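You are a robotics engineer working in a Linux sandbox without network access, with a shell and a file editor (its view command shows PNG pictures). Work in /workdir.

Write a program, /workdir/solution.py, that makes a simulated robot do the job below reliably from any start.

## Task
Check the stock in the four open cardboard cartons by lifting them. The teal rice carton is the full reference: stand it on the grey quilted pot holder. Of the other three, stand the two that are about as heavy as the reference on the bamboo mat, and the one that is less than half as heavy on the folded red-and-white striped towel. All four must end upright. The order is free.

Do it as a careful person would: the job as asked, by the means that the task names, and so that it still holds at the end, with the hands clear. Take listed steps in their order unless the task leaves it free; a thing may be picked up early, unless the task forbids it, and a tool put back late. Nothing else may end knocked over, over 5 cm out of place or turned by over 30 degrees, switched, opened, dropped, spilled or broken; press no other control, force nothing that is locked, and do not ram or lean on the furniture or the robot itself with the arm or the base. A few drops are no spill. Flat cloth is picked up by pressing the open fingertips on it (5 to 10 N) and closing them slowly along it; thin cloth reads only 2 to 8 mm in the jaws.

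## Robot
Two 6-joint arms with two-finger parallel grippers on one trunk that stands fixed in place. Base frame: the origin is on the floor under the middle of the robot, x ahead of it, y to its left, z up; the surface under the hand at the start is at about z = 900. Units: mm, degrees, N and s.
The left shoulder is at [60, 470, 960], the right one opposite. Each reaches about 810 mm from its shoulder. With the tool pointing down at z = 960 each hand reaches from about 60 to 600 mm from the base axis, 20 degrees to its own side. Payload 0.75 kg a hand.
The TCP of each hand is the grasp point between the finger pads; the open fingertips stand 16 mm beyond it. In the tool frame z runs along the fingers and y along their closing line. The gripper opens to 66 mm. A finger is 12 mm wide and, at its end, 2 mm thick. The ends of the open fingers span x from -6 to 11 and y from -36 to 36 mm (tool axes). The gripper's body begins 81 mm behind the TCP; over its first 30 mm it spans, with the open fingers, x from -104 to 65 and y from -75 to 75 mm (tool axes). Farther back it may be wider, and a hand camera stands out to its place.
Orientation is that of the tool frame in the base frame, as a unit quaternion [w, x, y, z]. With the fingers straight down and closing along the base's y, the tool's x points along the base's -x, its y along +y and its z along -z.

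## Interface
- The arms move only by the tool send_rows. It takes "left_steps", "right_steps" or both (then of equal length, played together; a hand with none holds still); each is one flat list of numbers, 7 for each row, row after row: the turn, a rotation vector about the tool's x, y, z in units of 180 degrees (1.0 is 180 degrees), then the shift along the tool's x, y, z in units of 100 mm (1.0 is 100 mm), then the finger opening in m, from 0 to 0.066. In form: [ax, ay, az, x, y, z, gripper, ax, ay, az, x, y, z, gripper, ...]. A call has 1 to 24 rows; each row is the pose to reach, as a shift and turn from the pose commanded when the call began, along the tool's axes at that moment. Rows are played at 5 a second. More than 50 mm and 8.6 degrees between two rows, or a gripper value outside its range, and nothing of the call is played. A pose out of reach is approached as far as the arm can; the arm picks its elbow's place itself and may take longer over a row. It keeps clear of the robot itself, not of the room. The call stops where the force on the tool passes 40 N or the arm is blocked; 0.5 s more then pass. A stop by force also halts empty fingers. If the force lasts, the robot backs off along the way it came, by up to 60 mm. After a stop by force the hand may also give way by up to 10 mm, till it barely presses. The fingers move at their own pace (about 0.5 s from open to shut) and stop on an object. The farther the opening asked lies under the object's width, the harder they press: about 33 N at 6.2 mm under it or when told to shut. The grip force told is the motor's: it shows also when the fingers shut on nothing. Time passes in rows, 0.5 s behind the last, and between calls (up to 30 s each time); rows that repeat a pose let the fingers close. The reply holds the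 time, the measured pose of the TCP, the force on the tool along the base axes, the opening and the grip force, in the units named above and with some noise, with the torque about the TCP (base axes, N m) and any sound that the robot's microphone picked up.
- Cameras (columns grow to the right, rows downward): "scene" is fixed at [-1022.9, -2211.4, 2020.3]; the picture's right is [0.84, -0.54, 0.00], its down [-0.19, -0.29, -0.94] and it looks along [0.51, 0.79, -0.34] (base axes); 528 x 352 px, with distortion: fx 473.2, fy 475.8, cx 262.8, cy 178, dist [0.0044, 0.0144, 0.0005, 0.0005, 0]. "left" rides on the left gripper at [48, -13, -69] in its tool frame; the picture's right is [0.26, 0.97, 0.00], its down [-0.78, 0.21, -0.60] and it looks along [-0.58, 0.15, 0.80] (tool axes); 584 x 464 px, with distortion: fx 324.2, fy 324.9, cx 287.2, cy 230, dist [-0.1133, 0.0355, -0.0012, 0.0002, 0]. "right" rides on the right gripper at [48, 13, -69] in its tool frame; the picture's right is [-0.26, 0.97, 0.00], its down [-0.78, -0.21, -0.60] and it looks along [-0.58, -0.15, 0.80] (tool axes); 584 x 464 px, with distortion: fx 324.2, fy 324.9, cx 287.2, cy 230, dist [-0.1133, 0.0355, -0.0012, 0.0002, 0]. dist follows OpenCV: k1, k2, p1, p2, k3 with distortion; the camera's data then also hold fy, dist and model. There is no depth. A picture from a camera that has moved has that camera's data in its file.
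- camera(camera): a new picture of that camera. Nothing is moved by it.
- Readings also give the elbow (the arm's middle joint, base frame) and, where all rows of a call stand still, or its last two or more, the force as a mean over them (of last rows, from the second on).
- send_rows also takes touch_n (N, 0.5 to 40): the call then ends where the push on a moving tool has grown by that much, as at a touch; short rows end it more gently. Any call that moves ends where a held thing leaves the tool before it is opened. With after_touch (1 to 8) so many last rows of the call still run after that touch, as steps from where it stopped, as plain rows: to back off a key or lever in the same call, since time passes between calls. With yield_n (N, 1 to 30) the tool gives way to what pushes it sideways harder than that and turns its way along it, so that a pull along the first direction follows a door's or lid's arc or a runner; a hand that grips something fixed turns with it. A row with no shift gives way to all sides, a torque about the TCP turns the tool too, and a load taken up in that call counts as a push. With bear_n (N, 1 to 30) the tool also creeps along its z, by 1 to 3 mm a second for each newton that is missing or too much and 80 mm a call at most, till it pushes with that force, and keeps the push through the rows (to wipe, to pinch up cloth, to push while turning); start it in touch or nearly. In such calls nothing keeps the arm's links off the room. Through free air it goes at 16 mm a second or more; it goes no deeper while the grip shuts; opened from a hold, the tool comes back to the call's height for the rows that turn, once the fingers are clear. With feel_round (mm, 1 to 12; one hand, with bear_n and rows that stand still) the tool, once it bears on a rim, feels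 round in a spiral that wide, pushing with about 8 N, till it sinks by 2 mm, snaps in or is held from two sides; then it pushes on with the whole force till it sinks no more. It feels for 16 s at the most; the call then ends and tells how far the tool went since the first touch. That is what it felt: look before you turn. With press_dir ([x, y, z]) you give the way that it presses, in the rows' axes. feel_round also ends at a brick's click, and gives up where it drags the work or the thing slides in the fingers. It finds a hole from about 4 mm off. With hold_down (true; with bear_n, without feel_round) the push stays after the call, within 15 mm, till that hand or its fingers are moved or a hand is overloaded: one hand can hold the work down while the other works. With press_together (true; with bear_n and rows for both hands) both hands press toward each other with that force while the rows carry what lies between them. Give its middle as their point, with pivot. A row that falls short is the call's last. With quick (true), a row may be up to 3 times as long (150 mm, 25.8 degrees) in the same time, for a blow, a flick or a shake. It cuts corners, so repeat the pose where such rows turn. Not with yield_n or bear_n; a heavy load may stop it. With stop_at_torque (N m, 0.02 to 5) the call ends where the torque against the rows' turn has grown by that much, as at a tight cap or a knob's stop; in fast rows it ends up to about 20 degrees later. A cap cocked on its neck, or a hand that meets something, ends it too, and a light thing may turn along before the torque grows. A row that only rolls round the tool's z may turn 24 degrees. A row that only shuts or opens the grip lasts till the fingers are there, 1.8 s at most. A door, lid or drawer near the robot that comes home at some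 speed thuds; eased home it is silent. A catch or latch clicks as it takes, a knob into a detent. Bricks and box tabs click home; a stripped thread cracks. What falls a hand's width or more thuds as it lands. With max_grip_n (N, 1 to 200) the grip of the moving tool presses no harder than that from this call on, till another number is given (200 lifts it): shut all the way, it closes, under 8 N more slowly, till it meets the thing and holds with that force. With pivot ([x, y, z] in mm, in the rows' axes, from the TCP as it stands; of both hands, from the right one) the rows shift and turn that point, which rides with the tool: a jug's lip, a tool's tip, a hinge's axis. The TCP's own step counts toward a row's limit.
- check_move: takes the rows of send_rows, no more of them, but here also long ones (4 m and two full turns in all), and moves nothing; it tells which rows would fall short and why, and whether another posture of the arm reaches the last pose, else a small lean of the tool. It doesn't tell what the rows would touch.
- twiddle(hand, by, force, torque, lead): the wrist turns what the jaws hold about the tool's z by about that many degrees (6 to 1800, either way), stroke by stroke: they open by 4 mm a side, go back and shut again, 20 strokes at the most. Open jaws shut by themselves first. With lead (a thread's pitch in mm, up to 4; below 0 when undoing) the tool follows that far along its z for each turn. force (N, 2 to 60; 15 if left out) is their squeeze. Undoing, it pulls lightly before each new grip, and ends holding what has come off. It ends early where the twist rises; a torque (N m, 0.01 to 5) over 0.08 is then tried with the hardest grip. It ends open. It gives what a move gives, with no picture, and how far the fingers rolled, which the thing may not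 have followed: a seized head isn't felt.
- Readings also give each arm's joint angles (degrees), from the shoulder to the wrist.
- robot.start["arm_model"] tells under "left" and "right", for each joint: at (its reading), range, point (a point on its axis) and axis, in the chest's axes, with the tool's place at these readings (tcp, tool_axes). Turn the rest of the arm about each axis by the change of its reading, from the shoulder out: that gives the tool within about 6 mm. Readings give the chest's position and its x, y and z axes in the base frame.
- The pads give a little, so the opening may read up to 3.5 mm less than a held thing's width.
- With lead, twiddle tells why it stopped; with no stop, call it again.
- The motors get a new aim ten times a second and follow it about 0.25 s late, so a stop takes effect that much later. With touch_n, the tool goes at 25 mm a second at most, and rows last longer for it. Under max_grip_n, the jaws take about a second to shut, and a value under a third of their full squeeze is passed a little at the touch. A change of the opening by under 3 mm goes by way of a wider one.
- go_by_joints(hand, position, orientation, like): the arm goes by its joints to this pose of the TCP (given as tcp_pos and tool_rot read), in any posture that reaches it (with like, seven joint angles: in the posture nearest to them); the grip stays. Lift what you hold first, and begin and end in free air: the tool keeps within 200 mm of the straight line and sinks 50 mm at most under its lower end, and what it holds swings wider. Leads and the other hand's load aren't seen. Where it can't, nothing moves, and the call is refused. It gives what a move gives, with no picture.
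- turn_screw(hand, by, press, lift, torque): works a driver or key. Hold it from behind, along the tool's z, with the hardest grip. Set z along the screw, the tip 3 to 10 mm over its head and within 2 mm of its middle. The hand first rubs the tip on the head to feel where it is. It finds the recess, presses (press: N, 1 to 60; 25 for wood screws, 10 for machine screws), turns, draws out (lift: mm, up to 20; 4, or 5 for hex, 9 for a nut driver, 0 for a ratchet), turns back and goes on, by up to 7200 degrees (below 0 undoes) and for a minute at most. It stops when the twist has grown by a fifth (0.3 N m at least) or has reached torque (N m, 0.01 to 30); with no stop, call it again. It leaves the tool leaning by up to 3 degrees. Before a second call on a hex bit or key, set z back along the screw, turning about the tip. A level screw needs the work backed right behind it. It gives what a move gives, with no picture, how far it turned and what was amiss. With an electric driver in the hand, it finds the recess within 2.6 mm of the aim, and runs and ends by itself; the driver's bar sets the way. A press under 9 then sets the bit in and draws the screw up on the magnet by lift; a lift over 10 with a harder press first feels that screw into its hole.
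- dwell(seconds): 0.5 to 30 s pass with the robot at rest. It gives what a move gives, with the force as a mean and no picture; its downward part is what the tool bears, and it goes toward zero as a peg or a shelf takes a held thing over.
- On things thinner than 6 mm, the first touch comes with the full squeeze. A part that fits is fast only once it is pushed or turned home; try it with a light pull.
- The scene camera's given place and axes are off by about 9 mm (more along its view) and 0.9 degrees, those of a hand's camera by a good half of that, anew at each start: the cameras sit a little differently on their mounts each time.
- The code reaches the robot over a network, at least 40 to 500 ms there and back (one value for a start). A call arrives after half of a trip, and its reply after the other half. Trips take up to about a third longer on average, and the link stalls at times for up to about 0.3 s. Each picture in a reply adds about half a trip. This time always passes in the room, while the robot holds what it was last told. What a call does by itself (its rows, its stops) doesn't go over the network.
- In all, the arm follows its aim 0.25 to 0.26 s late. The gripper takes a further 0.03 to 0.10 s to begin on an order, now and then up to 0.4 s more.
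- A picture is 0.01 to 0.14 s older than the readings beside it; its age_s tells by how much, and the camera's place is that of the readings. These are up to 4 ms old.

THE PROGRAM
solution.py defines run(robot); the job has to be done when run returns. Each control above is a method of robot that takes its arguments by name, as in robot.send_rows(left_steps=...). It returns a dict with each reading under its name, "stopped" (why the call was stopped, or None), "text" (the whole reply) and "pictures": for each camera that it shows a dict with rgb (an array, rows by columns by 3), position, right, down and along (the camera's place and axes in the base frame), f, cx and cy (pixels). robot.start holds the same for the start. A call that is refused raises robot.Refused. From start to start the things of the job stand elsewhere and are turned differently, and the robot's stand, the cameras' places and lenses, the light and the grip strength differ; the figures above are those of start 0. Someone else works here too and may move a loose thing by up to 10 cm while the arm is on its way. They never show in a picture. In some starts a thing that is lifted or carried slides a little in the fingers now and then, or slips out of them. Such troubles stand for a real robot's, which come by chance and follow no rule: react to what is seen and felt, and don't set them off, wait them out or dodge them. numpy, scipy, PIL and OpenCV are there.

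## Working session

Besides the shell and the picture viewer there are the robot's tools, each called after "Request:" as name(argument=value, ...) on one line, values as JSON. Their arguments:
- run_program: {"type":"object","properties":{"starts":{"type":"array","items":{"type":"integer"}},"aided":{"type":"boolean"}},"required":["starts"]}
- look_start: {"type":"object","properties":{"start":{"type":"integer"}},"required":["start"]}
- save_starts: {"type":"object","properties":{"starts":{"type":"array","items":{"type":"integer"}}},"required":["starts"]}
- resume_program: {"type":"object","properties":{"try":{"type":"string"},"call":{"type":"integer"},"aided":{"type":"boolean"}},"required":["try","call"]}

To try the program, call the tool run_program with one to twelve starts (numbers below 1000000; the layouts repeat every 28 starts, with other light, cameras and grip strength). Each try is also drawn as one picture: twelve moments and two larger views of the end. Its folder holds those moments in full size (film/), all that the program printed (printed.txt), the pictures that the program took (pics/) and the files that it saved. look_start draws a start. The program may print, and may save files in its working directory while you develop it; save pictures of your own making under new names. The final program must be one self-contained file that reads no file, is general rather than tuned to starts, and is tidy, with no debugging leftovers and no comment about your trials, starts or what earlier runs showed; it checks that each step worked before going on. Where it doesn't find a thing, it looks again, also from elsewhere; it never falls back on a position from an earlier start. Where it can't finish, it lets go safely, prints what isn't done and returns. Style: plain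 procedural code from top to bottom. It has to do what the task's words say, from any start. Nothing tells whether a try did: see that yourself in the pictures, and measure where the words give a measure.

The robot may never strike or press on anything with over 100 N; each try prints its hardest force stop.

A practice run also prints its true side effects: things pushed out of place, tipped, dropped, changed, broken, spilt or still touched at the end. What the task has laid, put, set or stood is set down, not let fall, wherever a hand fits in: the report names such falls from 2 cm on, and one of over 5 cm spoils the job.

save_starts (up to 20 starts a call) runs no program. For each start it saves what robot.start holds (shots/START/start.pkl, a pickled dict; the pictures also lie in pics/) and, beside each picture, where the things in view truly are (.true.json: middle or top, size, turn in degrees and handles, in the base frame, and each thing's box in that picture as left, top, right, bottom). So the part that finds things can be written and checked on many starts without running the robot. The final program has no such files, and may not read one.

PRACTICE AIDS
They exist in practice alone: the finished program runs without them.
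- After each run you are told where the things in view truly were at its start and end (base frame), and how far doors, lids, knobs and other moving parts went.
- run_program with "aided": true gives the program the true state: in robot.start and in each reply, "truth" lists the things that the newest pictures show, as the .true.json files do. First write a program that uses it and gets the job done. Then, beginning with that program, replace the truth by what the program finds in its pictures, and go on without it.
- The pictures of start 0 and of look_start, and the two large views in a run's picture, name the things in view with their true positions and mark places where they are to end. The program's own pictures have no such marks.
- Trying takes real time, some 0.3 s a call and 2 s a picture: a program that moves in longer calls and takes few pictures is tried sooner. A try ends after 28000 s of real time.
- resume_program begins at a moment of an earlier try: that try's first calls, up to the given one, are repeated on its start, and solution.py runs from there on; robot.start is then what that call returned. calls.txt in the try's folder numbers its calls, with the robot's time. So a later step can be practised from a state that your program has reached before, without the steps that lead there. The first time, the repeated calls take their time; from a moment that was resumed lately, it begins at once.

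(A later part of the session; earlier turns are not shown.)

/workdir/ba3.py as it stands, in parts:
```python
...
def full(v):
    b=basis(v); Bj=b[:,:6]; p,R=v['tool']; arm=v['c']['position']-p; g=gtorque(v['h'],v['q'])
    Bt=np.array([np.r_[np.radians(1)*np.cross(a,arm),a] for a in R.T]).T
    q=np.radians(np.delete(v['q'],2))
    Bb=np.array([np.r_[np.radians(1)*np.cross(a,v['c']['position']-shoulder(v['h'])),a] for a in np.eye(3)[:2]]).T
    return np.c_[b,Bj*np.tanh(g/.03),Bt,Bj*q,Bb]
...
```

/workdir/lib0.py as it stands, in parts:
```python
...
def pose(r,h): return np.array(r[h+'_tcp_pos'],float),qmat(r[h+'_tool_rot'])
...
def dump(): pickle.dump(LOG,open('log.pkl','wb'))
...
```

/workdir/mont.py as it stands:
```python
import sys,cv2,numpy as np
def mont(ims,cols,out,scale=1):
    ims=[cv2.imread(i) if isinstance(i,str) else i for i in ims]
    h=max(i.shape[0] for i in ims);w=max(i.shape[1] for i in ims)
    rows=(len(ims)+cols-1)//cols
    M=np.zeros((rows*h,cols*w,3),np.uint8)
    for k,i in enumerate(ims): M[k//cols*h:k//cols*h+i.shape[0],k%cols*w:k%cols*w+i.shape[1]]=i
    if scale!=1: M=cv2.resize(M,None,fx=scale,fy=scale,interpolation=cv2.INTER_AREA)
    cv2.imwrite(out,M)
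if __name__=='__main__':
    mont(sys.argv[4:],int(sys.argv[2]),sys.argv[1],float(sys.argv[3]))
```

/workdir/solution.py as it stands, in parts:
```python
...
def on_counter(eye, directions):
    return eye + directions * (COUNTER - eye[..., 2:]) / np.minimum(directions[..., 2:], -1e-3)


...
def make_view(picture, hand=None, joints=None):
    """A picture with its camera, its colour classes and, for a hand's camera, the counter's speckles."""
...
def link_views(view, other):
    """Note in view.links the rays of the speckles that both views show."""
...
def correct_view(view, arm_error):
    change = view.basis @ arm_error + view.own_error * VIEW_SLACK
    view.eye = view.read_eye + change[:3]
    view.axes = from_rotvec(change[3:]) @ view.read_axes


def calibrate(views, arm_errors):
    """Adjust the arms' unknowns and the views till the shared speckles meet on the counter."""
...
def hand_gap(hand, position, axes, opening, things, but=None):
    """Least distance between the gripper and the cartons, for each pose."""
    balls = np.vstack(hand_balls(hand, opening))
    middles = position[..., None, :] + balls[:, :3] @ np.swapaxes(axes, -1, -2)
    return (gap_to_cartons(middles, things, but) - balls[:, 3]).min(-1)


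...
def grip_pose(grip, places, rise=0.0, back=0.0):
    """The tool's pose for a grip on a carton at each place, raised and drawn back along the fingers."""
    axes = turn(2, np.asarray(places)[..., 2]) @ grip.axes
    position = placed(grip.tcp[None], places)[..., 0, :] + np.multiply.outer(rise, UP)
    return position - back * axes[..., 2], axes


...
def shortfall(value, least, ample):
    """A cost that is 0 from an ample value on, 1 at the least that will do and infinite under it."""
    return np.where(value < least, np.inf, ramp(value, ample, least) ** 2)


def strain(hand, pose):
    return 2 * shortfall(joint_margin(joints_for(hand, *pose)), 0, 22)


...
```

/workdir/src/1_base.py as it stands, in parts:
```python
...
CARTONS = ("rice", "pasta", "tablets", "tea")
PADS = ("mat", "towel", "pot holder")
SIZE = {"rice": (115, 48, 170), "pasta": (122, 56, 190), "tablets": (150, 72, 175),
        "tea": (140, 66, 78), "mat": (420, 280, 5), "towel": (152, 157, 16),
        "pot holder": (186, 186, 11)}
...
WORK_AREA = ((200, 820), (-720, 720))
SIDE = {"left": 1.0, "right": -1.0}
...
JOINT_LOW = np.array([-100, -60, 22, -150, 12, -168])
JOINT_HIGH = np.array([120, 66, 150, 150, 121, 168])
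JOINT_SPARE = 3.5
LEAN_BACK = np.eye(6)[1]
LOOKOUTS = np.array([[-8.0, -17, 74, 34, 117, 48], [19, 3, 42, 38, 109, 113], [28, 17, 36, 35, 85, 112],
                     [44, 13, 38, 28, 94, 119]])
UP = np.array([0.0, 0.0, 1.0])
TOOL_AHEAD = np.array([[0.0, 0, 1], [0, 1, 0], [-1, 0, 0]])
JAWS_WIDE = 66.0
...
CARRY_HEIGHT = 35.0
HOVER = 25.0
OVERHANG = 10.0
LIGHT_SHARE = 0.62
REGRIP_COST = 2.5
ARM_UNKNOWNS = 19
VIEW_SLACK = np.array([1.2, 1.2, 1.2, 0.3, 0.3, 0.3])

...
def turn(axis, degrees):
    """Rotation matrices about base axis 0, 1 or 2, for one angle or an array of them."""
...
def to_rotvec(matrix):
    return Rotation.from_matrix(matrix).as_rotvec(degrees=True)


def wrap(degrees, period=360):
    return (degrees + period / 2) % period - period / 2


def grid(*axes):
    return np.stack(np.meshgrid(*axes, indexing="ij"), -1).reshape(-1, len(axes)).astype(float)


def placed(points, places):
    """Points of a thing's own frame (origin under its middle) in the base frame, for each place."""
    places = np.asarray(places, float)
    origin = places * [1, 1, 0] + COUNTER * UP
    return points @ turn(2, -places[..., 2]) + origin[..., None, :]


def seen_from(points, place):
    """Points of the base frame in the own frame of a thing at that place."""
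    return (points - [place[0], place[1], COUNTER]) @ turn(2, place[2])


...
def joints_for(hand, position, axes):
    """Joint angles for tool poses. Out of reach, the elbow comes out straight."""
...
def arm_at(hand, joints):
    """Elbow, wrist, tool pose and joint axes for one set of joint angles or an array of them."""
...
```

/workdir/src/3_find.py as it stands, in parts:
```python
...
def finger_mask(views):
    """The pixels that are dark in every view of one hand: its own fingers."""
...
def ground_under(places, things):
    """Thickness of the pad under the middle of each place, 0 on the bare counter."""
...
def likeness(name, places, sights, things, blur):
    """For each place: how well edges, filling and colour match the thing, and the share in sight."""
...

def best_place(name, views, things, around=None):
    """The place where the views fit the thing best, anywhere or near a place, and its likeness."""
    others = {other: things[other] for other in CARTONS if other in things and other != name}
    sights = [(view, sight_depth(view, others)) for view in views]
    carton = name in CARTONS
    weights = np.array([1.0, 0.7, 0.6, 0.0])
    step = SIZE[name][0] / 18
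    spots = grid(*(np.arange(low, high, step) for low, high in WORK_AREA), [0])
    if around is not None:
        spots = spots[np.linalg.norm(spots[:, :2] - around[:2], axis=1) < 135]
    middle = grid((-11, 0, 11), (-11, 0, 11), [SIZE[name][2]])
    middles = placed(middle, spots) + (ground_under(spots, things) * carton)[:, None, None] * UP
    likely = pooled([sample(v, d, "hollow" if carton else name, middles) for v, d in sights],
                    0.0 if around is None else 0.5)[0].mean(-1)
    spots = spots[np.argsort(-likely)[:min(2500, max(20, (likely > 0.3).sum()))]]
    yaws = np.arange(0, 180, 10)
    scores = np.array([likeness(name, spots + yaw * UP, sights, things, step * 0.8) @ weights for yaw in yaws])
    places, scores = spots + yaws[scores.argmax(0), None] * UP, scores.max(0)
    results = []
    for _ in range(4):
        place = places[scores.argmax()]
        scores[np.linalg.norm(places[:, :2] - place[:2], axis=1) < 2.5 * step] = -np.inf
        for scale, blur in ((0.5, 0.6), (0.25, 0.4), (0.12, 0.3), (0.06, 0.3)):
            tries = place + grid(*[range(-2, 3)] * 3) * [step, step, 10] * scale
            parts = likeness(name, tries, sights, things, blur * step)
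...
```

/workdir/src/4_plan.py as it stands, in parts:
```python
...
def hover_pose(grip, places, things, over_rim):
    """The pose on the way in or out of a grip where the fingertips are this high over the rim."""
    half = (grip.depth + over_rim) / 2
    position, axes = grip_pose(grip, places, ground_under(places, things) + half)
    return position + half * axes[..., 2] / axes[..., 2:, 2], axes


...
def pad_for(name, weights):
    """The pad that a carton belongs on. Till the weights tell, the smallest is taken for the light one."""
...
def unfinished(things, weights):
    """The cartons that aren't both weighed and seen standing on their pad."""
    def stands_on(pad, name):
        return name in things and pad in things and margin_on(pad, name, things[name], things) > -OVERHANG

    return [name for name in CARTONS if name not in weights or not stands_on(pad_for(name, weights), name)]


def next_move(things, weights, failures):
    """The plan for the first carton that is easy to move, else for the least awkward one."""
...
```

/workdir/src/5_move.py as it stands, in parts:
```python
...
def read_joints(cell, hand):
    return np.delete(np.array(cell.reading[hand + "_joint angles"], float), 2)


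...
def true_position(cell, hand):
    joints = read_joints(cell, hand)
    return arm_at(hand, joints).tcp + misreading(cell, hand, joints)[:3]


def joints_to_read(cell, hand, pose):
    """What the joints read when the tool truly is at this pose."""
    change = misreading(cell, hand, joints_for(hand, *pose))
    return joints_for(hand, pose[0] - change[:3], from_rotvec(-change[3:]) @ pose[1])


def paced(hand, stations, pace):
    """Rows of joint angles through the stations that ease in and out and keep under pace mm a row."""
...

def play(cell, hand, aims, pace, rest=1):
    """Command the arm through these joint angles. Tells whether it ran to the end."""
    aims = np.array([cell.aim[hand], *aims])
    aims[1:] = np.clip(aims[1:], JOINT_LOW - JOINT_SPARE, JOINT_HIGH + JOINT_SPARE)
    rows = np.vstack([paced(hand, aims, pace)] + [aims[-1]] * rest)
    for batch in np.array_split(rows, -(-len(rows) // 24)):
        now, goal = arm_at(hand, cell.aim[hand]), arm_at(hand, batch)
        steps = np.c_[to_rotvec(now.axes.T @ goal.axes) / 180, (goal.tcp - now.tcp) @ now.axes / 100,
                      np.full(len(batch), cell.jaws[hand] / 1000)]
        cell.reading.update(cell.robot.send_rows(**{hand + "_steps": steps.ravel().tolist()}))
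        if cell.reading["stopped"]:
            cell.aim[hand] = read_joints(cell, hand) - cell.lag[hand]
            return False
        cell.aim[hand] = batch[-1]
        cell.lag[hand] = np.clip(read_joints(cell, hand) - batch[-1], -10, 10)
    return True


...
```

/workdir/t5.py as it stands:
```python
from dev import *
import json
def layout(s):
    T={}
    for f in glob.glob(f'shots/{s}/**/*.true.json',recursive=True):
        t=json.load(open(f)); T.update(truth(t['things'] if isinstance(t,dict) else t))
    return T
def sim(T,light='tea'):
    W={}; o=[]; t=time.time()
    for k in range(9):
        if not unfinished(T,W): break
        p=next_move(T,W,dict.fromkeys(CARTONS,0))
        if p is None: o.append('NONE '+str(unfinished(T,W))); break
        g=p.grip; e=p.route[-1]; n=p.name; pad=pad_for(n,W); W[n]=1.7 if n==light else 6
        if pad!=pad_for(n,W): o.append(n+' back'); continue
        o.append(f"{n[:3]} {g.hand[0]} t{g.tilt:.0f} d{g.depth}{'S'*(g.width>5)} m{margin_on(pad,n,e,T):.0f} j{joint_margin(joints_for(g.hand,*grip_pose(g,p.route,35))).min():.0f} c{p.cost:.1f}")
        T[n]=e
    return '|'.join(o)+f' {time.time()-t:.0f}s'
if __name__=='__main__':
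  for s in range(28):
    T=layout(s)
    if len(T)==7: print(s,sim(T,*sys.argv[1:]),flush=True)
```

```bash
cd /workdir && python3 - <<'EOF'
s=open('src/5_move.py').read()
s=s[:s.index('def play')]+'''def play(cell, hand, stations, pace, rest=1):
    """Take the joints through these readings. Tells whether the arm ran to the end.

    The soft joints rest off their commands. The commands keep the present offset and cross each
    joint's backlash as it turns round.
    """
    now = read_joints(cell, hand)
    lead = cell.aim[hand] - now
    rows = np.vstack([now, now, paced(hand, [now, *stations], pace)] + [stations[-1]] * rest)
    slack = [cell.slack[hand]]
    for k, row in enumerate(rows):
        ahead = rows[min(k + 3, len(rows) - 1)] - row
        slack.append(np.clip(slack[-1] + np.clip(ahead / 0.15, -0.7, 0.7), -1, 1))
    aims = np.clip(rows + lead + np.subtract(slack[1:], slack[0]) * cell.backlash[hand],
                   JOINT_LOW - JOINT_SPARE, JOINT_HIGH + JOINT_SPARE)
    for batch in np.array_split(range(len(aims)), -(-len(aims) // 24)):
        base, goal = arm_at(hand, cell.aim[hand]), arm_at(hand, aims[batch])
        steps = np.c_[to_rotvec(base.axes.T @ goal.axes) / 180, (goal.tcp - base.tcp) @ base.axes / 100,
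                      np.full(len(batch), cell.jaws[hand] / 1000)]
        cell.reading.update(cell.robot.send_rows(**{hand + "_steps": steps.ravel().tolist()}))
        if cell.reading["stopped"]:
            cell.aim[hand], cell.slack[hand] = read_joints(cell, hand), np.zeros(6)
            return False
        cell.aim[hand], cell.slack[hand] = aims[batch[-1]], slack[batch[-1] + 1]
    return True


def move(cell, hand, poses, pace):
    """Take the tool through these true poses. Gives the way that is left to the last one."""
    play(cell, hand, [joints_to_read(cell, hand, pose) for pose in poses], pace)
    return poses[-1][0] - true_position(cell, hand)


def settle(cell, hand, pose, tolerance):
    """Move to a pose in free air and correct till it is met within the tolerance, by the tool's axes."""
    for _ in range(5):
        miss = move(cell, hand, [pose], 20)
        if (abs(miss @ pose[1]) < tolerance).all():
            return
    if np.linalg.norm(miss) > 12:
        raise RuntimeError(f"the {hand} hand doesn't get to its pose")


def set_jaws(cell, hand, opening):
    cell.jaws[hand] = opening
    if not any(play(cell, hand, [read_joints(cell, hand)], 10) for _ in range(3)):
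        raise RuntimeError("the jaws were stopped")


def travel(cell, hand, goal):
    """Take the empty hand to these joint angles, leaning the arm back as far as the cartons need."""
    for _ in range(3):
        now = read_joints(cell, hand)
        for lean in (0, 8, 16, 24, 32):
            stations = [now, now - lean * LEAN_BACK, goal - lean * LEAN_BACK, goal]
            arm = arm_at(hand, np.vstack([now, paced(hand, stations, 15)]))
            gap = hand_gap(hand, arm.tcp, arm.axes, cell.jaws[hand], cell.things)
            from_ends = np.linalg.norm(arm.tcp[:, None] - arm.tcp[[0, -1]], axis=-1)
            if (gap >= np.minimum(45, (gap[[0, -1]] - 5 + 0.2 * from_ends).min(1))).all():
                break
        if play(cell, hand, stations[1:], 32) and abs(read_joints(cell, hand) - goal).max() < 8:
            return
    raise RuntimeError(f"the {hand} arm doesn't get through")


def park(cell, hand):
    """Draw the hand back to its own side and open it. Naming the pose outright renews its command."""
    travel(cell, hand, LOOKOUTS[0])
    arm = arm_at(hand, LOOKOUTS[0])
    cell.reading.update(cell.robot.go_by_joints(
        hand=hand, position=arm.tcp.tolist(), like=np.insert(LOOKOUTS[0], 2, 0).tolist(),
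        orientation=np.roll(Rotation.from_matrix(arm.axes).as_quat(), 1).tolist()))
    cell.aim[hand], cell.slack[hand] = LOOKOUTS[0], np.zeros(6)
    if cell.jaws[hand] < JAWS_WIDE:
        set_jaws(cell, hand, JAWS_WIDE)


def felt_load(cell, hand, sense):
    """The downward pull on the tool, from short strokes in which the joints' friction cancels.

    The strokes go up and back for a sense of 1, down and back for -1. They also measure the backlash.
    """
    near = read_joints(cell, hand)
    arm = arm_at(hand, near)
    stroke = arm_at(hand, near - sense * WEIGHING_STROKE).wrist - arm.wrist
    far = joints_for(hand, arm.tcp + stroke, arm.axes)
    pulls = []
    for _ in range(4):
        ends = [(cell.reading[hand + "_mean force"], cell.aim[hand] - read_joints(cell, hand))
                for end in (far, near) if play(cell, hand, [end], 8, rest=3)]
        if len(ends) == 2:
            forces, leads = zip(*ends)
            pulls.append(-np.mean(forces, axis=0) @ stroke / stroke[2])
            backlash = np.clip(np.sign(far - near) * (leads[0] - leads[1]) / 2, 0, 2 * USUAL_BACKLASH)
            cell.backlash[hand] = np.where(abs(far - near) > 0.5, backlash, cell.backlash[hand])
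        if len(pulls) == 2:
            return np.mean(pulls)
    raise RuntimeError("the weighing strokes were stopped")

'''
open('src/5_move.py','w').write(s)
s=open('src/1_base.py').read()
s=s.replace('LEAN_BACK = np.eye(6)[1]\n','''USUAL_BACKLASH = np.array([0.15, 0.85, 0.45, 0.1, 0.25, 0.15])
LEAN_BACK = np.array([0.0, 1, 0, 0, 0, 0])
WEIGHING_STROKE = np.array([0.0, 1.2, 1.2, 0, 0, 0])
''')
s=s.replace('HOVER = 25.0\n','WEIGHING_HEIGHT = 42.0\nHOVER = 25.0\n')
open('src/1_base.py','w').write(s)
s=open('src/3_find.py').read()
s=s.replace('''def best_place(name, views, things, around=None):
    """The place where the views fit the thing best, anywhere or near a place, and its likeness."""''','''def best_place(name, views, things, reach=None):
    """Where the views fit the thing best, anywhere or within reach of its last place, and its likeness."""''')
s=s.replace('''    spots = grid(*(np.arange(low, high, step) for low, high in WORK_AREA), [0])
    if around is not None:
        spots = spots[np.linalg.norm(spots[:, :2] - around[:2], axis=1) < 135]
''','''    area = np.add.outer(things[name][:2], (-reach, reach)) if reach else WORK_AREA
    spots = grid(*(np.arange(low, high, step) for low, high in area), [0])
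''')
s=s.replace("0.0 if around is None else 0.5","0.5 if reach else 0.0")
s=s.replace("    weights = np.array([1.0, 0.7, 0.6, 0.0])\n","").replace("@ weights","@ LIKENESS_WEIGHTS")
s+='''
def find(name, views, things, reach=None):
    """The thing's place if the views show it clearly, else None."""
    place, parts = best_place(name, views, things, reach)
    edges, filled, colour, seen = parts
    if name in things:
        place[2] = things[name][2] + wrap(place[2] - things[name][2], 180)
    clear = parts @ LIKENESS_WEIGHTS > 0.9 + 0.3 * seen and seen > 0.4
    return place if clear and (name in PADS or (edges > 0.25 + 0.15 * seen and colour > 0.3)) else None

'''
open('src/3_find.py','w').write(s)
s=open('src/1_base.py').read()
s=s.replace('ARM_UNKNOWNS = 19\n','LIKENESS_WEIGHTS = np.array([1.0, 0.7, 0.6, 0.0])\nARM_UNKNOWNS = 19\n')
open('src/1_base.py','w').write(s)
EOF
cat > src/6_job.py <<'EOF'

# ---------------------------------------------------------------- the steps of the job

def look(cell, hand):
    view = make_view(cell.robot.camera(camera=hand)["pictures"][hand], hand, read_joints(cell, hand))
    correct_view(view, cell.arm_errors[hand])
    view.hidden = cell.fingers.get(hand)
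    return view


def add_view(cell, view):
    for other in cell.views:
        link_views(view, other)
    cell.views.append(view)


def survey(cell):
    """Look over the counter with both hands and find all things, from further viewpoints if need be."""
    cell.views = []
    for change in LOOKOUT_CHANGES:
        for hand in SIDE:
            for joints in LOOKOUTS + change:
                travel(cell, hand, joints)
                add_view(cell, look(cell, hand))
            park(cell, hand)
            cell.fingers[hand] = finger_mask([view for view in cell.views if view.hand == hand])
        for view in cell.views:
            view.hidden = cell.fingers[view.hand]
        calibrate(cell.views, cell.arm_errors)
        for name in sorted(SIZE, key=lambda name: -SIZE[name][2]):
            place = find(name, cell.views, cell.things, 120) if name in cell.things else None
            place = find(name, cell.views, cell.things) if place is None else place
            if place is not None:
                cell.things[name] = place
            elif name in CARTONS:
                cell.things.pop(name, None)
        if len(cell.things) == len(SIZE):
            return


def viewing_pose(name, grip, things):
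    """A pose near the grip from which the hand's camera sees the carton's whole mouth."""
    place = things[name]
    mouth = placed((SIZE[name][2] + ground_under(place, things)) * UP[None], place)[0]
    tilts, leans, distances = grid(range(-40, 71, 5), range(-30, 31, 10), (85, 110, 135)).T
    axes = turn(2, place[2]) @ grip.axes @ turn(1, grip.tilt - tilts) @ turn(0, leans)
    position = mouth + 28 * axes[..., 0] - distances[:, None] * axes[..., 2]
    cost = (abs(tilts + 5) / 25 + abs(tilts - grip.tilt) / 60 + abs(leans) / 15 + abs(distances - 110) / 50
            + strain(grip.hand, (position, axes))
            + 3 * shortfall(hand_gap(grip.hand, position, axes, JAWS_WIDE, things), 20, 45))
    if np.isinf(cost.min()):
        raise RuntimeError("there is no room to look at it")
    return position[cost.argmin()], axes[cost.argmin()]


def offset_from(place, other):
    """Where the other place lies from this one: along it, across it and turned."""
    return np.r_[seen_from(other, place)[:2], other[2] - place[2]]


def close_in(cell, name, grip):
    """Find the carton anew from near by and from right over it. Gives the load that the empty hand feels."""
    hand, things = grip.hand, cell.things
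    planned = things[name]
    for _ in range(2):
        travel(cell, hand, joints_to_read(cell, hand, viewing_pose(name, grip, things)))
        empty = felt_load(cell, hand, 1)
        add_view(cell, look(cell, hand))
        calibrate(cell.views, cell.arm_errors)
        place = find(name, cell.views[-1:], things, 40)
        if place is None or (abs(offset_from(planned, place)) > (20, 15, 8)).any():
            raise RuntimeError("it isn't where it was")
        things[name] = place
        settle(cell, hand, hover_pose(grip, place, things, HOVER), 5)
        closer = find(name, [look(cell, hand)], things, 40)
        if closer is not None and (abs(offset_from(place, closer)) < (15, 7, 5)).all():
            things[name] = place + turn(2, place[2]) @ (offset_from(place, closer) * (0, 0.7, 0.5))
            break
    return empty


def holding(cell, grip):
    return cell.jaws[grip.hand] == 0 and -3.2 < cell.reading[grip.hand + "_grip_width"] - grip.width < 6


def grasp(cell, name, grip):
    """Lower the fingers past the rim, a little to one side if they land on it, and shut them."""
    hand, things = grip.hand, cell.things
    set_jaws(cell, hand, grip.opening)
    for aside in (0, 0.8, -0.8):
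        place = things[name] + turn(2, things[name][2]) @ [0, aside * grip.play, 0]
        settle(cell, hand, hover_pose(grip, place, things, 14), (4, 0.25 * grip.play, 4))
        if move(cell, hand, [hover_pose(grip, place, things, -18)], 10)[2] < 10:
            things[name] = place
            move(cell, hand, [hover_pose(grip, place, things, -grip.depth)], 10)
            set_jaws(cell, hand, 0)
            if not holding(cell, grip):
                raise RuntimeError("the jaws missed it")
            return
        move(cell, hand, [hover_pose(grip, place, things, 14)], 10)
    raise RuntimeError("the fingers don't get past its rim")


def check_hold(cell, grip):
    if not holding(cell, grip):
        raise RuntimeError("it slipped out of the fingers")


def carry(cell, name, grip, route):
    """Follow the route in short stages, each of which corrects the height."""
    stages = np.cumsum(np.linalg.norm(np.diff(route, axis=0), axis=1))
    stages = (stages / (stages[-1] + 1) * np.ceil(stages[-1] / 80)).astype(int)
    for stage in np.unique(stages):
        places = route[1:][stages == stage]
        miss = move(cell, grip.hand, [grip_pose(grip, place, CARRY_HEIGHT) for place in places], 25)
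        cell.things[name] = places[-1] - miss * [1, 1, 0]
        check_hold(cell, grip)


def set_down(cell, name, grip, place):
    """Lower the carton in short steps till the hand stops following."""
    position, axes = grip_pose(grip, place, ground_under(place, cell.things))
    height = true_position(cell, grip.hand)[2] - position[2]
    held_up = 0.0
    for _ in range(20):
        step = np.clip(height - 6, 5, 12)
        short = -move(cell, grip.hand, [(position + (height - step) * UP, axes)], 8)[2]
        height += short - step
        held_up = held_up + min(short, 6) if short > 0.55 * step else 0.0
        if held_up > 11 or not holding(cell, grip):
            break
    cell.things[name] = place


def let_go(cell, name, grip):
    """Set down what is still held, open the jaws and draw the fingers out of the carton."""
    if holding(cell, grip):
        set_jaws(cell, grip.hand, grip.opening)
    settle(cell, grip.hand, hover_pose(grip, cell.things[name], cell.things, HOVER), 8)


def shift_carton(cell, plan):
    """Pick a carton up, weigh it if that is still to do, and stand it where the plan and its weight say."""
    name, grip, things = plan.name, plan.grip, cell.things
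    empty = close_in(cell, name, grip)
    goal = None
    try:
        grasp(cell, name, grip)
        settle(cell, grip.hand, grip_pose(grip, things[name], WEIGHING_HEIGHT), 5)
        check_hold(cell, grip)
        expected = pad_for(name, cell.weights)
        if name not in cell.weights:
            weight = felt_load(cell, grip.hand, -1) - empty
            check_hold(cell, grip)
            cell.weights[name] = weight
            print(f"The {name} carton weighs {weight:.1f} N.")
        if pad_for(name, cell.weights) == expected:
            fading = np.linspace(1, 0, len(plan.route))[:, None]
            carry(cell, name, grip, plan.route + fading * (things[name] - plan.route[0]))
            goal = plan.route[-1]
    finally:
        if holding(cell, grip):
            set_down(cell, name, grip, things[name] if goal is None else goal)
        let_go(cell, name, grip)


def run(robot):
    cell = SimpleNamespace(robot=robot, reading=dict(robot.start), things={}, weights={}, views=[], fingers={},
                           arm_errors=dict.fromkeys(SIDE, np.zeros(ARM_UNKNOWNS)),
                           jaws=dict.fromkeys(SIDE, JAWS_WIDE), slack=dict.fromkeys(SIDE, np.zeros(6)),
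                           backlash=dict.fromkeys(SIDE, USUAL_BACKLASH))
    cell.aim = {hand: read_joints(cell, hand) for hand in SIDE}
    failures = dict.fromkeys(CARTONS, 0)
    try:
        for hand in SIDE:
            travel(cell, hand, read_joints(cell, hand) - 15 * LEAN_BACK)
        for hand in SIDE:
            park(cell, hand)
        survey(cell)
        for _ in range(14):
            plan = next_move(cell.things, cell.weights, failures)
            if plan is None:
                break
            try:
                shift_carton(cell, plan)
            except (RuntimeError, robot.Refused) as trouble:
                failures[plan.name] += 1
                print(f"The {plan.name} carton needs another go: {trouble}.")
            park(cell, plan.grip.hand)
            survey(cell)
    except (RuntimeError, robot.Refused) as trouble:
        print(f"Stopping: {trouble}.")
    for name in unfinished(cell.things, cell.weights):
        print(f"Not done: the {name} carton isn't seen standing on the {pad_for(name, cell.weights)}.")
EOF
cat > footer.py <<'EOF'

# ================= DEV FOOTER
import pickle as _pk, time as _tm, traceback as _tb
np.set_printoptions(suppress=True,precision=1,linewidth=200)
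_LOG=[]; _T={}; _OUT=[]; _S=SimpleNamespace(cell=None,tag='',clock=0)
_N={'frag':'rice','past':'pasta','dish':'tablets','tea ':'tea','bamb':'mat','fold':'towel','pot ':'pot holder'}
def _p(*a): _OUT.append(' '.join(str(x) for x in a))
class _Proxy:
    def __init__(s,r): s.r=r; s.start=r.start; s.Refused=r.Refused; s.note('start',r.start)
    def note(s,n,r):
        e=dict(r); e['tag']=_S.tag; e['call']=n; _LOG.append(e); _S.clock=r.get('clock',_S.clock)
        t=r.get('truth') or []
        for x in (t['things'] if isinstance(t,dict) else t):
            k=_N.get(x['name'][:4])
            if k and 'yaw' in x:
                v=np.array([*x['centre'],x['yaw'],x['tilt']]); v[2]-=900+SIZE[k][2]/2
                if k in _T and np.abs(v-_T[k])[:3].max()>3 and not (_S.tag.split()+[''])[0] in('lift','carry','set_down') : _p('   !! moved',k,_T[k],'->',v,'in',_S.tag,'call',len(_LOG)-1)
                elif k in _T and np.abs(v-_T[k])[:3].max()>1 and k not in _S.tag: _p('   !! moved other',k,_T[k],'->',v,'in',_S.tag,'call',len(_LOG)-1)
                _T[k]=v
        if r.get('stopped'): _p('   !! STOP',len(_LOG)-1,_S.tag,r['stopped'])
    def __getattr__(s,n):
        def f(**k):
            r=getattr(s.r,n)(**k); s.note(n,r); return r
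        return f
def _wrap(n,before=None,after=None):
    g=globals()[n]
    def f(*a,**k):
        if before: before(*a,**k)
        r=g(*a,**k)
        if after: after(r,*a,**k)
        return r
    globals()[n]=f
def _tag(t): _S.tag=t; _p('--',t,'call',len(_LOG)-1,'t',_S.clock)
def _err(n,p):
    if n not in _T: return ''
    d=p-_T[n][[0,1,3]]; d[2]=wrap(d[2],180 if n in CARTONS else 90)
    if n=='pot holder': d[:2]-=(turn(2,_T[n][3])@[0,-9.5,0])[:2]
    return d
def _sv(cell): _S.cell=cell; _tag('survey')
_wrap('survey',_sv,lambda r,cell:_p('   links',[len(v.links) for v in cell.views],'cross',sum(o.hand!=v.hand for v in cell.views for o,_,_ in v.links)))
_wrap('best_place',None,lambda r,n,views,things,reach=None:_p('   find',n,len(views),len(views[-1].links),reach,r[0],'err',_err(n,r[0]),(r[1]*100).astype(int)))
for _n in ('close_in','grasp','carry','set_down','let_go'):
    _wrap(_n,lambda cell,name,*a,_n=_n:_tag(_n+' '+name),(lambda r,cell,name,*a:_tag('lift '+name)) if _n=='grasp' else None)
_wrap('shift_carton',lambda cell,p:_p('PLAN',p.name,p.grip.hand,'tilt',p.grip.tilt,'depth',p.grip.depth,'w',p.grip.width,p.route[0],p.route[15],p.route[-1],'cost',round(p.cost,1)))
def _mv(r,cell,hand,poses,pace):
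    n=_S.tag.split()[-1]; R=cell.reading
    _p('   mv',len(_LOG)-1,'miss',r,'y%.1f'%(r@poses[-1][1][:,1]),'pos',true_position(cell,hand),'el',round(read_joints(cell,hand)[2]),'F',np.round(R[hand+'_contact_force']).astype(int),'g',R[hand+'_grip_width'],R[hand+'_finger_force'],'T',_T.get(n,''))
_wrap('move',None,_mv)
_wrap('felt_load',None,lambda r,cell,hand,s:_p('   load',round(r,2),'backlash',np.round(cell.backlash[hand]*100).astype(int)))
_run=run; _print=print
def print(*a): _p('>>',*a); _print(*a)
def run(robot):
    t=_tm.process_time()
    try: _run(_Proxy(robot))
    except Exception: _p(_tb.format_exc()); raise
    finally:
        _p('cpu',round(_tm.process_time()-t)); open('dev.txt','w').write('\n'.join(_OUT)+'\n'); _pk.dump(_LOG,open('log.pkl','wb'))
EOF
echo 'cat src/*.py footer.py > solution.py' > mk.sh; sh mk.sh; python3 -c "import solution"
```

```text
(no output)
```

Request:
run_program(starts=[0], aided=true)

```text
start 0: the program crashed; ended at 14 s after 6 calls; force stops 0; side effects: none; picture: runs/012_start0/film.png
truly, at the start (base frame, mm): fragrant rice box middle [332.0, 199.0, 985.0], turned 8.0 degrees; pot holder middle [487.0, 382.0, 906.0], turned -20.0 degrees; tea box middle [330.0, -207.0, 939.0], turned 0.0 degrees; folded tea towel middle [448.0, -354.0, 908.0], turned -87.0 degrees; pasta box middle [299.0, 48.0, 995.0], turned -64.0 degrees; bamboo mat middle [580.0, -27.0, 902.0], turned -90.0 degrees; dishwasher tablet box middle [330.0, -77.0, 987.0], turned 0.0 degrees
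truly, at the end (base frame, mm): fragrant rice box middle [332.0, 199.0, 985.0], turned 8.0 degrees; pot holder middle [487.0, 382.0, 906.0], turned -20.0 degrees; tea box middle [330.0, -207.0, 939.0], turned 0.0 degrees; folded tea towel middle [448.0, -354.0, 908.0], turned -87.0 degrees; pasta box middle [299.0, 48.0, 995.0], turned -64.0 degrees; bamboo mat middle [580.0, -27.0, 902.0], turned -90.0 degrees; dishwasher tablet box middle [330.0, -77.0, 987.0], turned 0.0 degrees
Traceback (most recent call last):
  File "solution.py", line 1058, in run
    try: _run(_Proxy(robot))
         ~~~~^^^^^^^^^^^^^^^
  File "solution.py", line 989, in run
    survey(cell)
    ~~~~~~^^^^^^
  File "solution.py", line 1033, in f
    r=g(*a,**k)
  File "solution.py", line 830, in survey
    for change in LOOKOUT_CHANGES:
                  ^^^^^^^^^^^^^^^
NameError: name 'LOOKOUT_CHANGES' is not defined
```

```bash
cd /workdir && python3 - <<'EOF'
s=open('src/1_base.py').read()
s=s.replace('UP = np.array','LOOKOUT_CHANGES = np.array([[0.0, 0, 0, 0, 0, 0], [10, -4, 0, -12, 0, -45]])\nUP = np.array',1)
open('src/1_base.py','w').write(s)
from dev import *
for c in LOOKOUT_CHANGES:
    a=arm_at('left',LOOKOUTS+c); print(a.tcp); d=a.axes@[-.58,.15,.8]; e=a.tcp+a.axes@[48,-13,-69]; print(on_counter(e,d))
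EOF
sh mk.sh; python3 -m pyflakes solution.py 2>&1 | head
```

```text
[[ 296.8  402.8 1254.6]
 [ 349.8  247.3 1317.5]
 [ 444.6  136.3 1290.4]
 [ 324.9   84.2 1282.3]]
[[473.3 417.2 900. ]
 [401.4 223.2 900. ]
 [557.2  40.2 900. ]
 [385.8  39.8 900. ]]
[[ 272.1  395.9 1255.7]
 [ 314.2  234.4 1327. ]
 [ 394.5  110.  1309. ]
 [ 277.5   77.2 1302.1]]
[[633.4 280.6 900. ]
 [659.5 165.6 900. ]
 [881.9 -69.9 900. ]
 [644.4 -82.2 900. ]]
python3.13: No module named pyflakes
```

Request:
run_program(starts=[0], aided=true)

```text
start 0: the program ran to its end; ended at 597 s after 304 calls; force stops 0; side effects: none; picture: runs/013_start0/film.png
truly, at the start (base frame, mm): fragrant rice box middle [332.0, 199.0, 985.0], turned 8.0 degrees; pot holder middle [487.0, 382.0, 906.0], turned -20.0 degrees; tea box middle [330.0, -207.0, 939.0], turned 0.0 degrees; folded tea towel middle [448.0, -354.0, 908.0], turned -87.0 degrees; pasta box middle [299.0, 48.0, 995.0], turned -64.0 degrees; bamboo mat middle [580.0, -27.0, 902.0], turned -90.0 degrees; dishwasher tablet box middle [330.0, -77.0, 987.0], turned 0.0 degrees
truly, at the end (base frame, mm): fragrant rice box middle [457.0, 334.0, 995.0], turned -19.0 degrees; pot holder middle [487.0, 381.0, 906.0], turned -20.0 degrees; tea box middle [444.0, -324.0, 956.0], turned 3.0 degrees; folded tea towel middle [448.0, -354.0, 908.0], turned -87.0 degrees; pasta box middle [537.0, 115.0, 1000.0], turned -15.0 degrees; bamboo mat middle [580.0, -27.0, 902.0], turned -90.0 degrees; dishwasher tablet box middle [553.0, -126.0, 992.0], turned 15.0 degrees
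The rice carton weighs 5.4 N.
The pasta carton weighs 5.2 N.
The tablets carton weighs 6.0 N.
The tea carton needs another go: it isn't where it was.
The tea carton weighs 1.6 N.
```

```bash
cd /workdir && cut -c1-170 runs/013_start0/dev.txt | sed -n '1,75p'; grep -nE '!!|cpu' runs/013_start0/dev.txt
```

```text
-- survey call 6 t 14.2
   find pasta 8 6 None [292.4  49.3 116. ] err [-6.6  1.3 -0. ] [ 73  99  93 100]
   find tablets 8 6 None [324.6 -77.6   0.4] err [-5.4 -0.6  0.4] [ 79  98  93 100]
   find rice 8 6 None [325.2 202.7   8.8] err [-6.8  3.7  0.8] [ 69  97  83 100]
   find tea 8 6 None [ 322.8 -208.1    0.3] err [-7.2 -1.1  0.3] [ 88  93  95 100]
   find towel 8 6 None [ 438.6 -354.8   93.7] err [-9.4 -0.8  0.7] [ 52  99  98 100]
   find pot holder 8 6 None [465.3 376.1 160.2] err [-18.4   3.    0.2] [ 33  89  82 100]
   find mat 8 6 None [570.2 -20.9  90. ] err [-9.8  6.1  0. ] [ 96  84  99 100]
   links [0, 1, 2, 3, 0, 1, 5, 6] cross 6
PLAN rice left tilt 5.0 depth 36 w 4.0 [325.2 202.7   8.8] [325.2 202.7   8.8] [454.  344.6 -19.8] cost -2.6
-- close_in rice call 26 t 47.4
   load 1.69 backlash [15 95 30 10  5 15]
   find rice 1 5 40 [326.8 200.7   8.4] err [-5.2  1.7  0.4] [ 90  97  82 100]
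   mv 33 miss [ 0.4 -0.1 -0.2] y-0.1 pos [ 321.7  222.3 1110.4] el 82 F [ 11 -14   9] g 66.1 0.2 T [332. 199.   0.   8.   0.]
   find rice 1 0 40 [329.4 201.8   8.5] err [-2.6  2.8  0.5] [75 97 30 72]
   load 1.71 backlash [15 85 30 10 15 15]
   find rice 1 6 40 [326.7 201.    8.3] err [-5.3  2.   0.3] [ 91  97  81 100]
   mv 41 miss [-0.2 -0.7 -0.7] y-0.6 pos [ 322.3  223.2 1110.9] el 82 F [ 10 -12   9] g 66.1 0.0 T [332. 199.   0.   8.   0.]
   find rice 1 0 40 [329.6 202.1   7.7] err [-2.4  3.1 -0.3] [74 97 30 72]
-- grasp rice call 42 t 89.1
   mv 44 miss [ 0.  -0.9 -2. ] y-0.9 pos [ 322.5  223.6 1101.1] el 84 F [ 3 -2  8] g 31.9 0.1 T [332. 199.   0.   8.   0.]
   mv 45 miss [-0.4  0.1  1.5] y0.1 pos [ 324.3  222.8 1065.6] el 91 F [ 10 -10   7] g 31.9 0.0 T [332. 199.   0.   8.   0.]
   mv 46 miss [ 0.9  0.7 -0.8] y0.5 pos [ 323.7  222.3 1050. ] el 94 F [  9 -10   6] g 31.9 0.1 T [332. 199.   0.   8.   0.]
-- lift rice call 47 t 98.3
   mv 48 miss [-0.3  0.1  8. ] y0.1 pos [ 325.   222.9 1083.2] el 86 F [-11  11 -16] g 3.4 32.8 T [332. 201.  34.   8.   1.]
   mv 49 miss [-1.4  1.6  4.7] y1.8 pos [ 326.   221.4 1086.4] el 85 F [  4  -3 -10] g 3.4 33.1 T [334. 199.  37.   9.   1.]
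   load 7.13 backlash [15 95 55 10 30 15]
>> The rice carton weighs 5.4 N.
-- carry rice call 53 t 110.7
   mv 54 miss [-0.9  1.9  1.1] y1.9 pos [ 361.8  260.1 1083.1] el 87 F [-4  1 -6] g 3.4 33.1 T [367. 236.  34.   2.   2.]
   mv 55 miss [ 2.1 -2.1 -2.5] y-1.7 pos [ 414.3  320.5 1086.7] el 83 F [-16   6 -16] g 3.4 32.3 T [414. 297.  37. -10.   2.]
   mv 56 miss [-0.3  0.1  1.3] y-0.1 pos [ 462.9  364.8 1082.8] el 75 F [-19   4 -16] g 3.4 33.1 T [459. 341.  34. -19.   2.]
-- set_down rice call 56 t 117.2
   mv 57 miss [-1.6 -0.3  2.9] y-0.9 pos [ 464.2  365.2 1067.9] el 78 F [20 -4  2] g 3.4 33.3 T [461. 342.  18. -19.   2.]
   mv 58 miss [-0.3  0.5 -0.1] y0.3 pos [ 462.8  364.4 1063. ] el 79 F [22 -5  3] g 3.4 33.1 T [459. 341.  13. -20.   2.]
   mv 59 miss [ 1.3 -0.  -2.7] y0.4 pos [ 461.3  364.9 1060.7] el 81 F [19 -6  4] g 3.4 33.2 T [458. 341.  11. -20.   3.]
   mv 60 miss [ 0.2 -0.8 -4.2] y-0.7 pos [ 462.4  365.7 1059.9] el 81 F [ 2  0 12] g 3.4 33.1 T [459. 342.  11. -19.   3.]
   mv 61 miss [-0.3 -0.7 -5.3] y-0.7 pos [ 462.9  365.6 1060.2] el 81 F [ 0  2 14] g 3.4 33.6 T [459. 341.  11. -19.   3.]
   mv 62 miss [ 1.2 -1.  -4.1] y-0.6 pos [ 461.4  365.9 1059.3] el 81 F [-5  3 10] g 3.4 32.6 T [458. 341.  11. -19.   3.]
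-- let_go rice call 62 t 126.9
   !! moved rice [458. 341.  11. -19.   3.] -> [457. 334.  10. -19.   1.] in let_go rice call 63
   mv 64 miss [ 2.1  3.1 11.9] y3.6 pos [ 458.   362.7 1109.2] el 72 F [-15   4 -11] g 32.2 0.3 T [457. 334.  10. -19.   1.]
   mv 65 miss [ 1.   0.3 -1.1] y0.6 pos [ 459.   365.5 1122.2] el 67 F [-18   3 -12] g 32.2 0.1 T [457. 334.  10. -19.   1.]
-- survey call 68 t 140.0
   find pasta 8 7 120 [292.1  49.3 116.4] err [-6.9  1.3  0.4] [ 74  99  92 100]
   find tablets 8 7 120 [324.9 -77.4   0.7] err [-5.1 -0.4  0.7] [ 79  98  93 100]
   find rice 8 7 120 [448.5 336.6 160.8] err [-8.5  2.6 -0.2] [ 88  98  84 100]
   find tea 8 7 120 [ 323.4 -207.8    0.4] err [-6.6 -0.8  0.4] [ 85  92  95 100]
   find towel 8 7 120 [ 439.2 -353.6   93.7] err [-8.8  0.4  0.7] [ 52  99  98 100]
   find pot holder 8 7 120 [464.7 376.2 160.3] err [-19.1   4.2   0.3] [ 33  86  79 100]
   find mat 8 7 120 [569.7 -19.7  90.2] err [-10.3   7.3   0.2] [ 97  83  99 100]
   links [0, 1, 2, 3, 0, 4, 6, 7] cross 11
PLAN pasta left tilt 30.0 depth 27 w 4.0 [292.1  49.3 116.4] [362.1  99.3 140.8] [531.5 112.5 165.2] cost 1.9
-- close_in pasta call 88 t 172.8
   load 1.28 backlash [ 15 100  35  10   5  15]
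   find pasta 1 3 40 [295.2  44.2 116.8] err [-3.8 -3.8  0.8] [ 89  97  79 100]
   mv 96 miss [-0.4 -1.2  0.2] y-0.9 pos [ 309.7   75.3 1129.1] el 79 F [ 10 -16  10] g 66.1 0.1 T [299.  48.   0. -64.   0.]
   find pasta 1 0 40 [298.1  41.2 116.3] err [-0.9 -6.8  0.3] [71 97 30 72]
   load 1.81 backlash [15 90 35 10 10 15]
   find pasta 1 4 40 [295.2  44.8 117.2] err [-3.8 -3.2  1.2] [ 88  97  79 100]
   mv 104 miss [-0.8 -0.9 -0.7] y-1.1 pos [ 309.8   75.7 1130. ] el 79 F [  9 -16   9] g 66.1 0.1 T [299.  48.   0. -64.   0.]
   find pasta 1 0 40 [299.   39.7 116.6] err [ 0.  -8.3  0.6] [69 97 30 77]
-- grasp pasta call 105 t 212.3
   mv 107 miss [-0.2 -1.3 -5.7] y-0.7 pos [ 310.7   73.2 1124. ] el 80 F [ 1 -1  7] g 31.9 0.1 T [299.  48.   0. -64.   0.]
   mv 108 miss [-0.3  2.2  5.2] y0.8 pos [ 310.8   69.7 1113. ] el 81 F [ 3 -1  8] g 31.9 0.1 T [299.  48.   0. -64.   0.]
   mv 109 miss [0.  1.5 5.2] y0.7 pos [ 310.5   70.5 1113. ] el 81 F [  7 -12   3] g 31.9 0.0 T [299.  48.   0. -64.   0.]
   mv 110 miss [ 0.4 -2.4 -5.7] y-0.7 pos [ 310.1   74.3 1123.9] el 81 F [ 3 -6 -1] g 31.9 0.1 T [299.  48.   0. -64.   0.]
   mv 111 miss [-0.4 -1.5 -2.4] y-1.0 pos [ 310.9   73.4 1120.6] el 81 F [-6 12 -8] g 31.9 0.2 T [299.  48.   0. -64.   0.]
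   mv 112 miss [-0.5  1.7  3.1] y0.3 pos [ 315.3   62.1 1083.2] el 85 F [ 2 -2  6] g 31.9 0.0 T [299.  48.   0. -64.   0.]
   mv 113 miss [0.6 0.3 0.1] y0.7 pos [ 315.3   61.1 1077.2] el 86 F [ 2 -2  8] g 31.9 0.1 T [299.  48.   0. -64.   0.]
-- lift pasta call 114 t 226.8
   mv 115 miss [-2.  -0.7  7.6] y-2.1 pos [ 317.9   62.1 1111.7] el 78 F [-11  15 -16] g 5.3 33.1 T [302.  49.  35. -63.   1.]
   mv 116 miss [-1.   0.8  6. ] y-0.5 pos [ 316.9   60.6 1113.2] el 78 F [  0   2 -14] g 5.3 33.0 T [302.  47.  37. -63.   1.]
   mv 117 miss [-0.3  0.6 -2.8] y0.0 pos [ 316.2   60.8 1122. ] el 77 F [ 7 -8 -5] g 5.3 33.3 T [302.  46.  45. -63.   1.]
   load 7.02 backlash [ 15 120  40  10  10  15]
41:   !! moved rice [458. 341.  11. -19.   3.] -> [457. 334.  10. -19.   1.] in let_go rice call 63
144:   !! moved tea [ 330. -207.    0.    0.    0.] -> [ 327. -145.    0.    2.    0.] in close_in tea call 223
195:cpu 43
```

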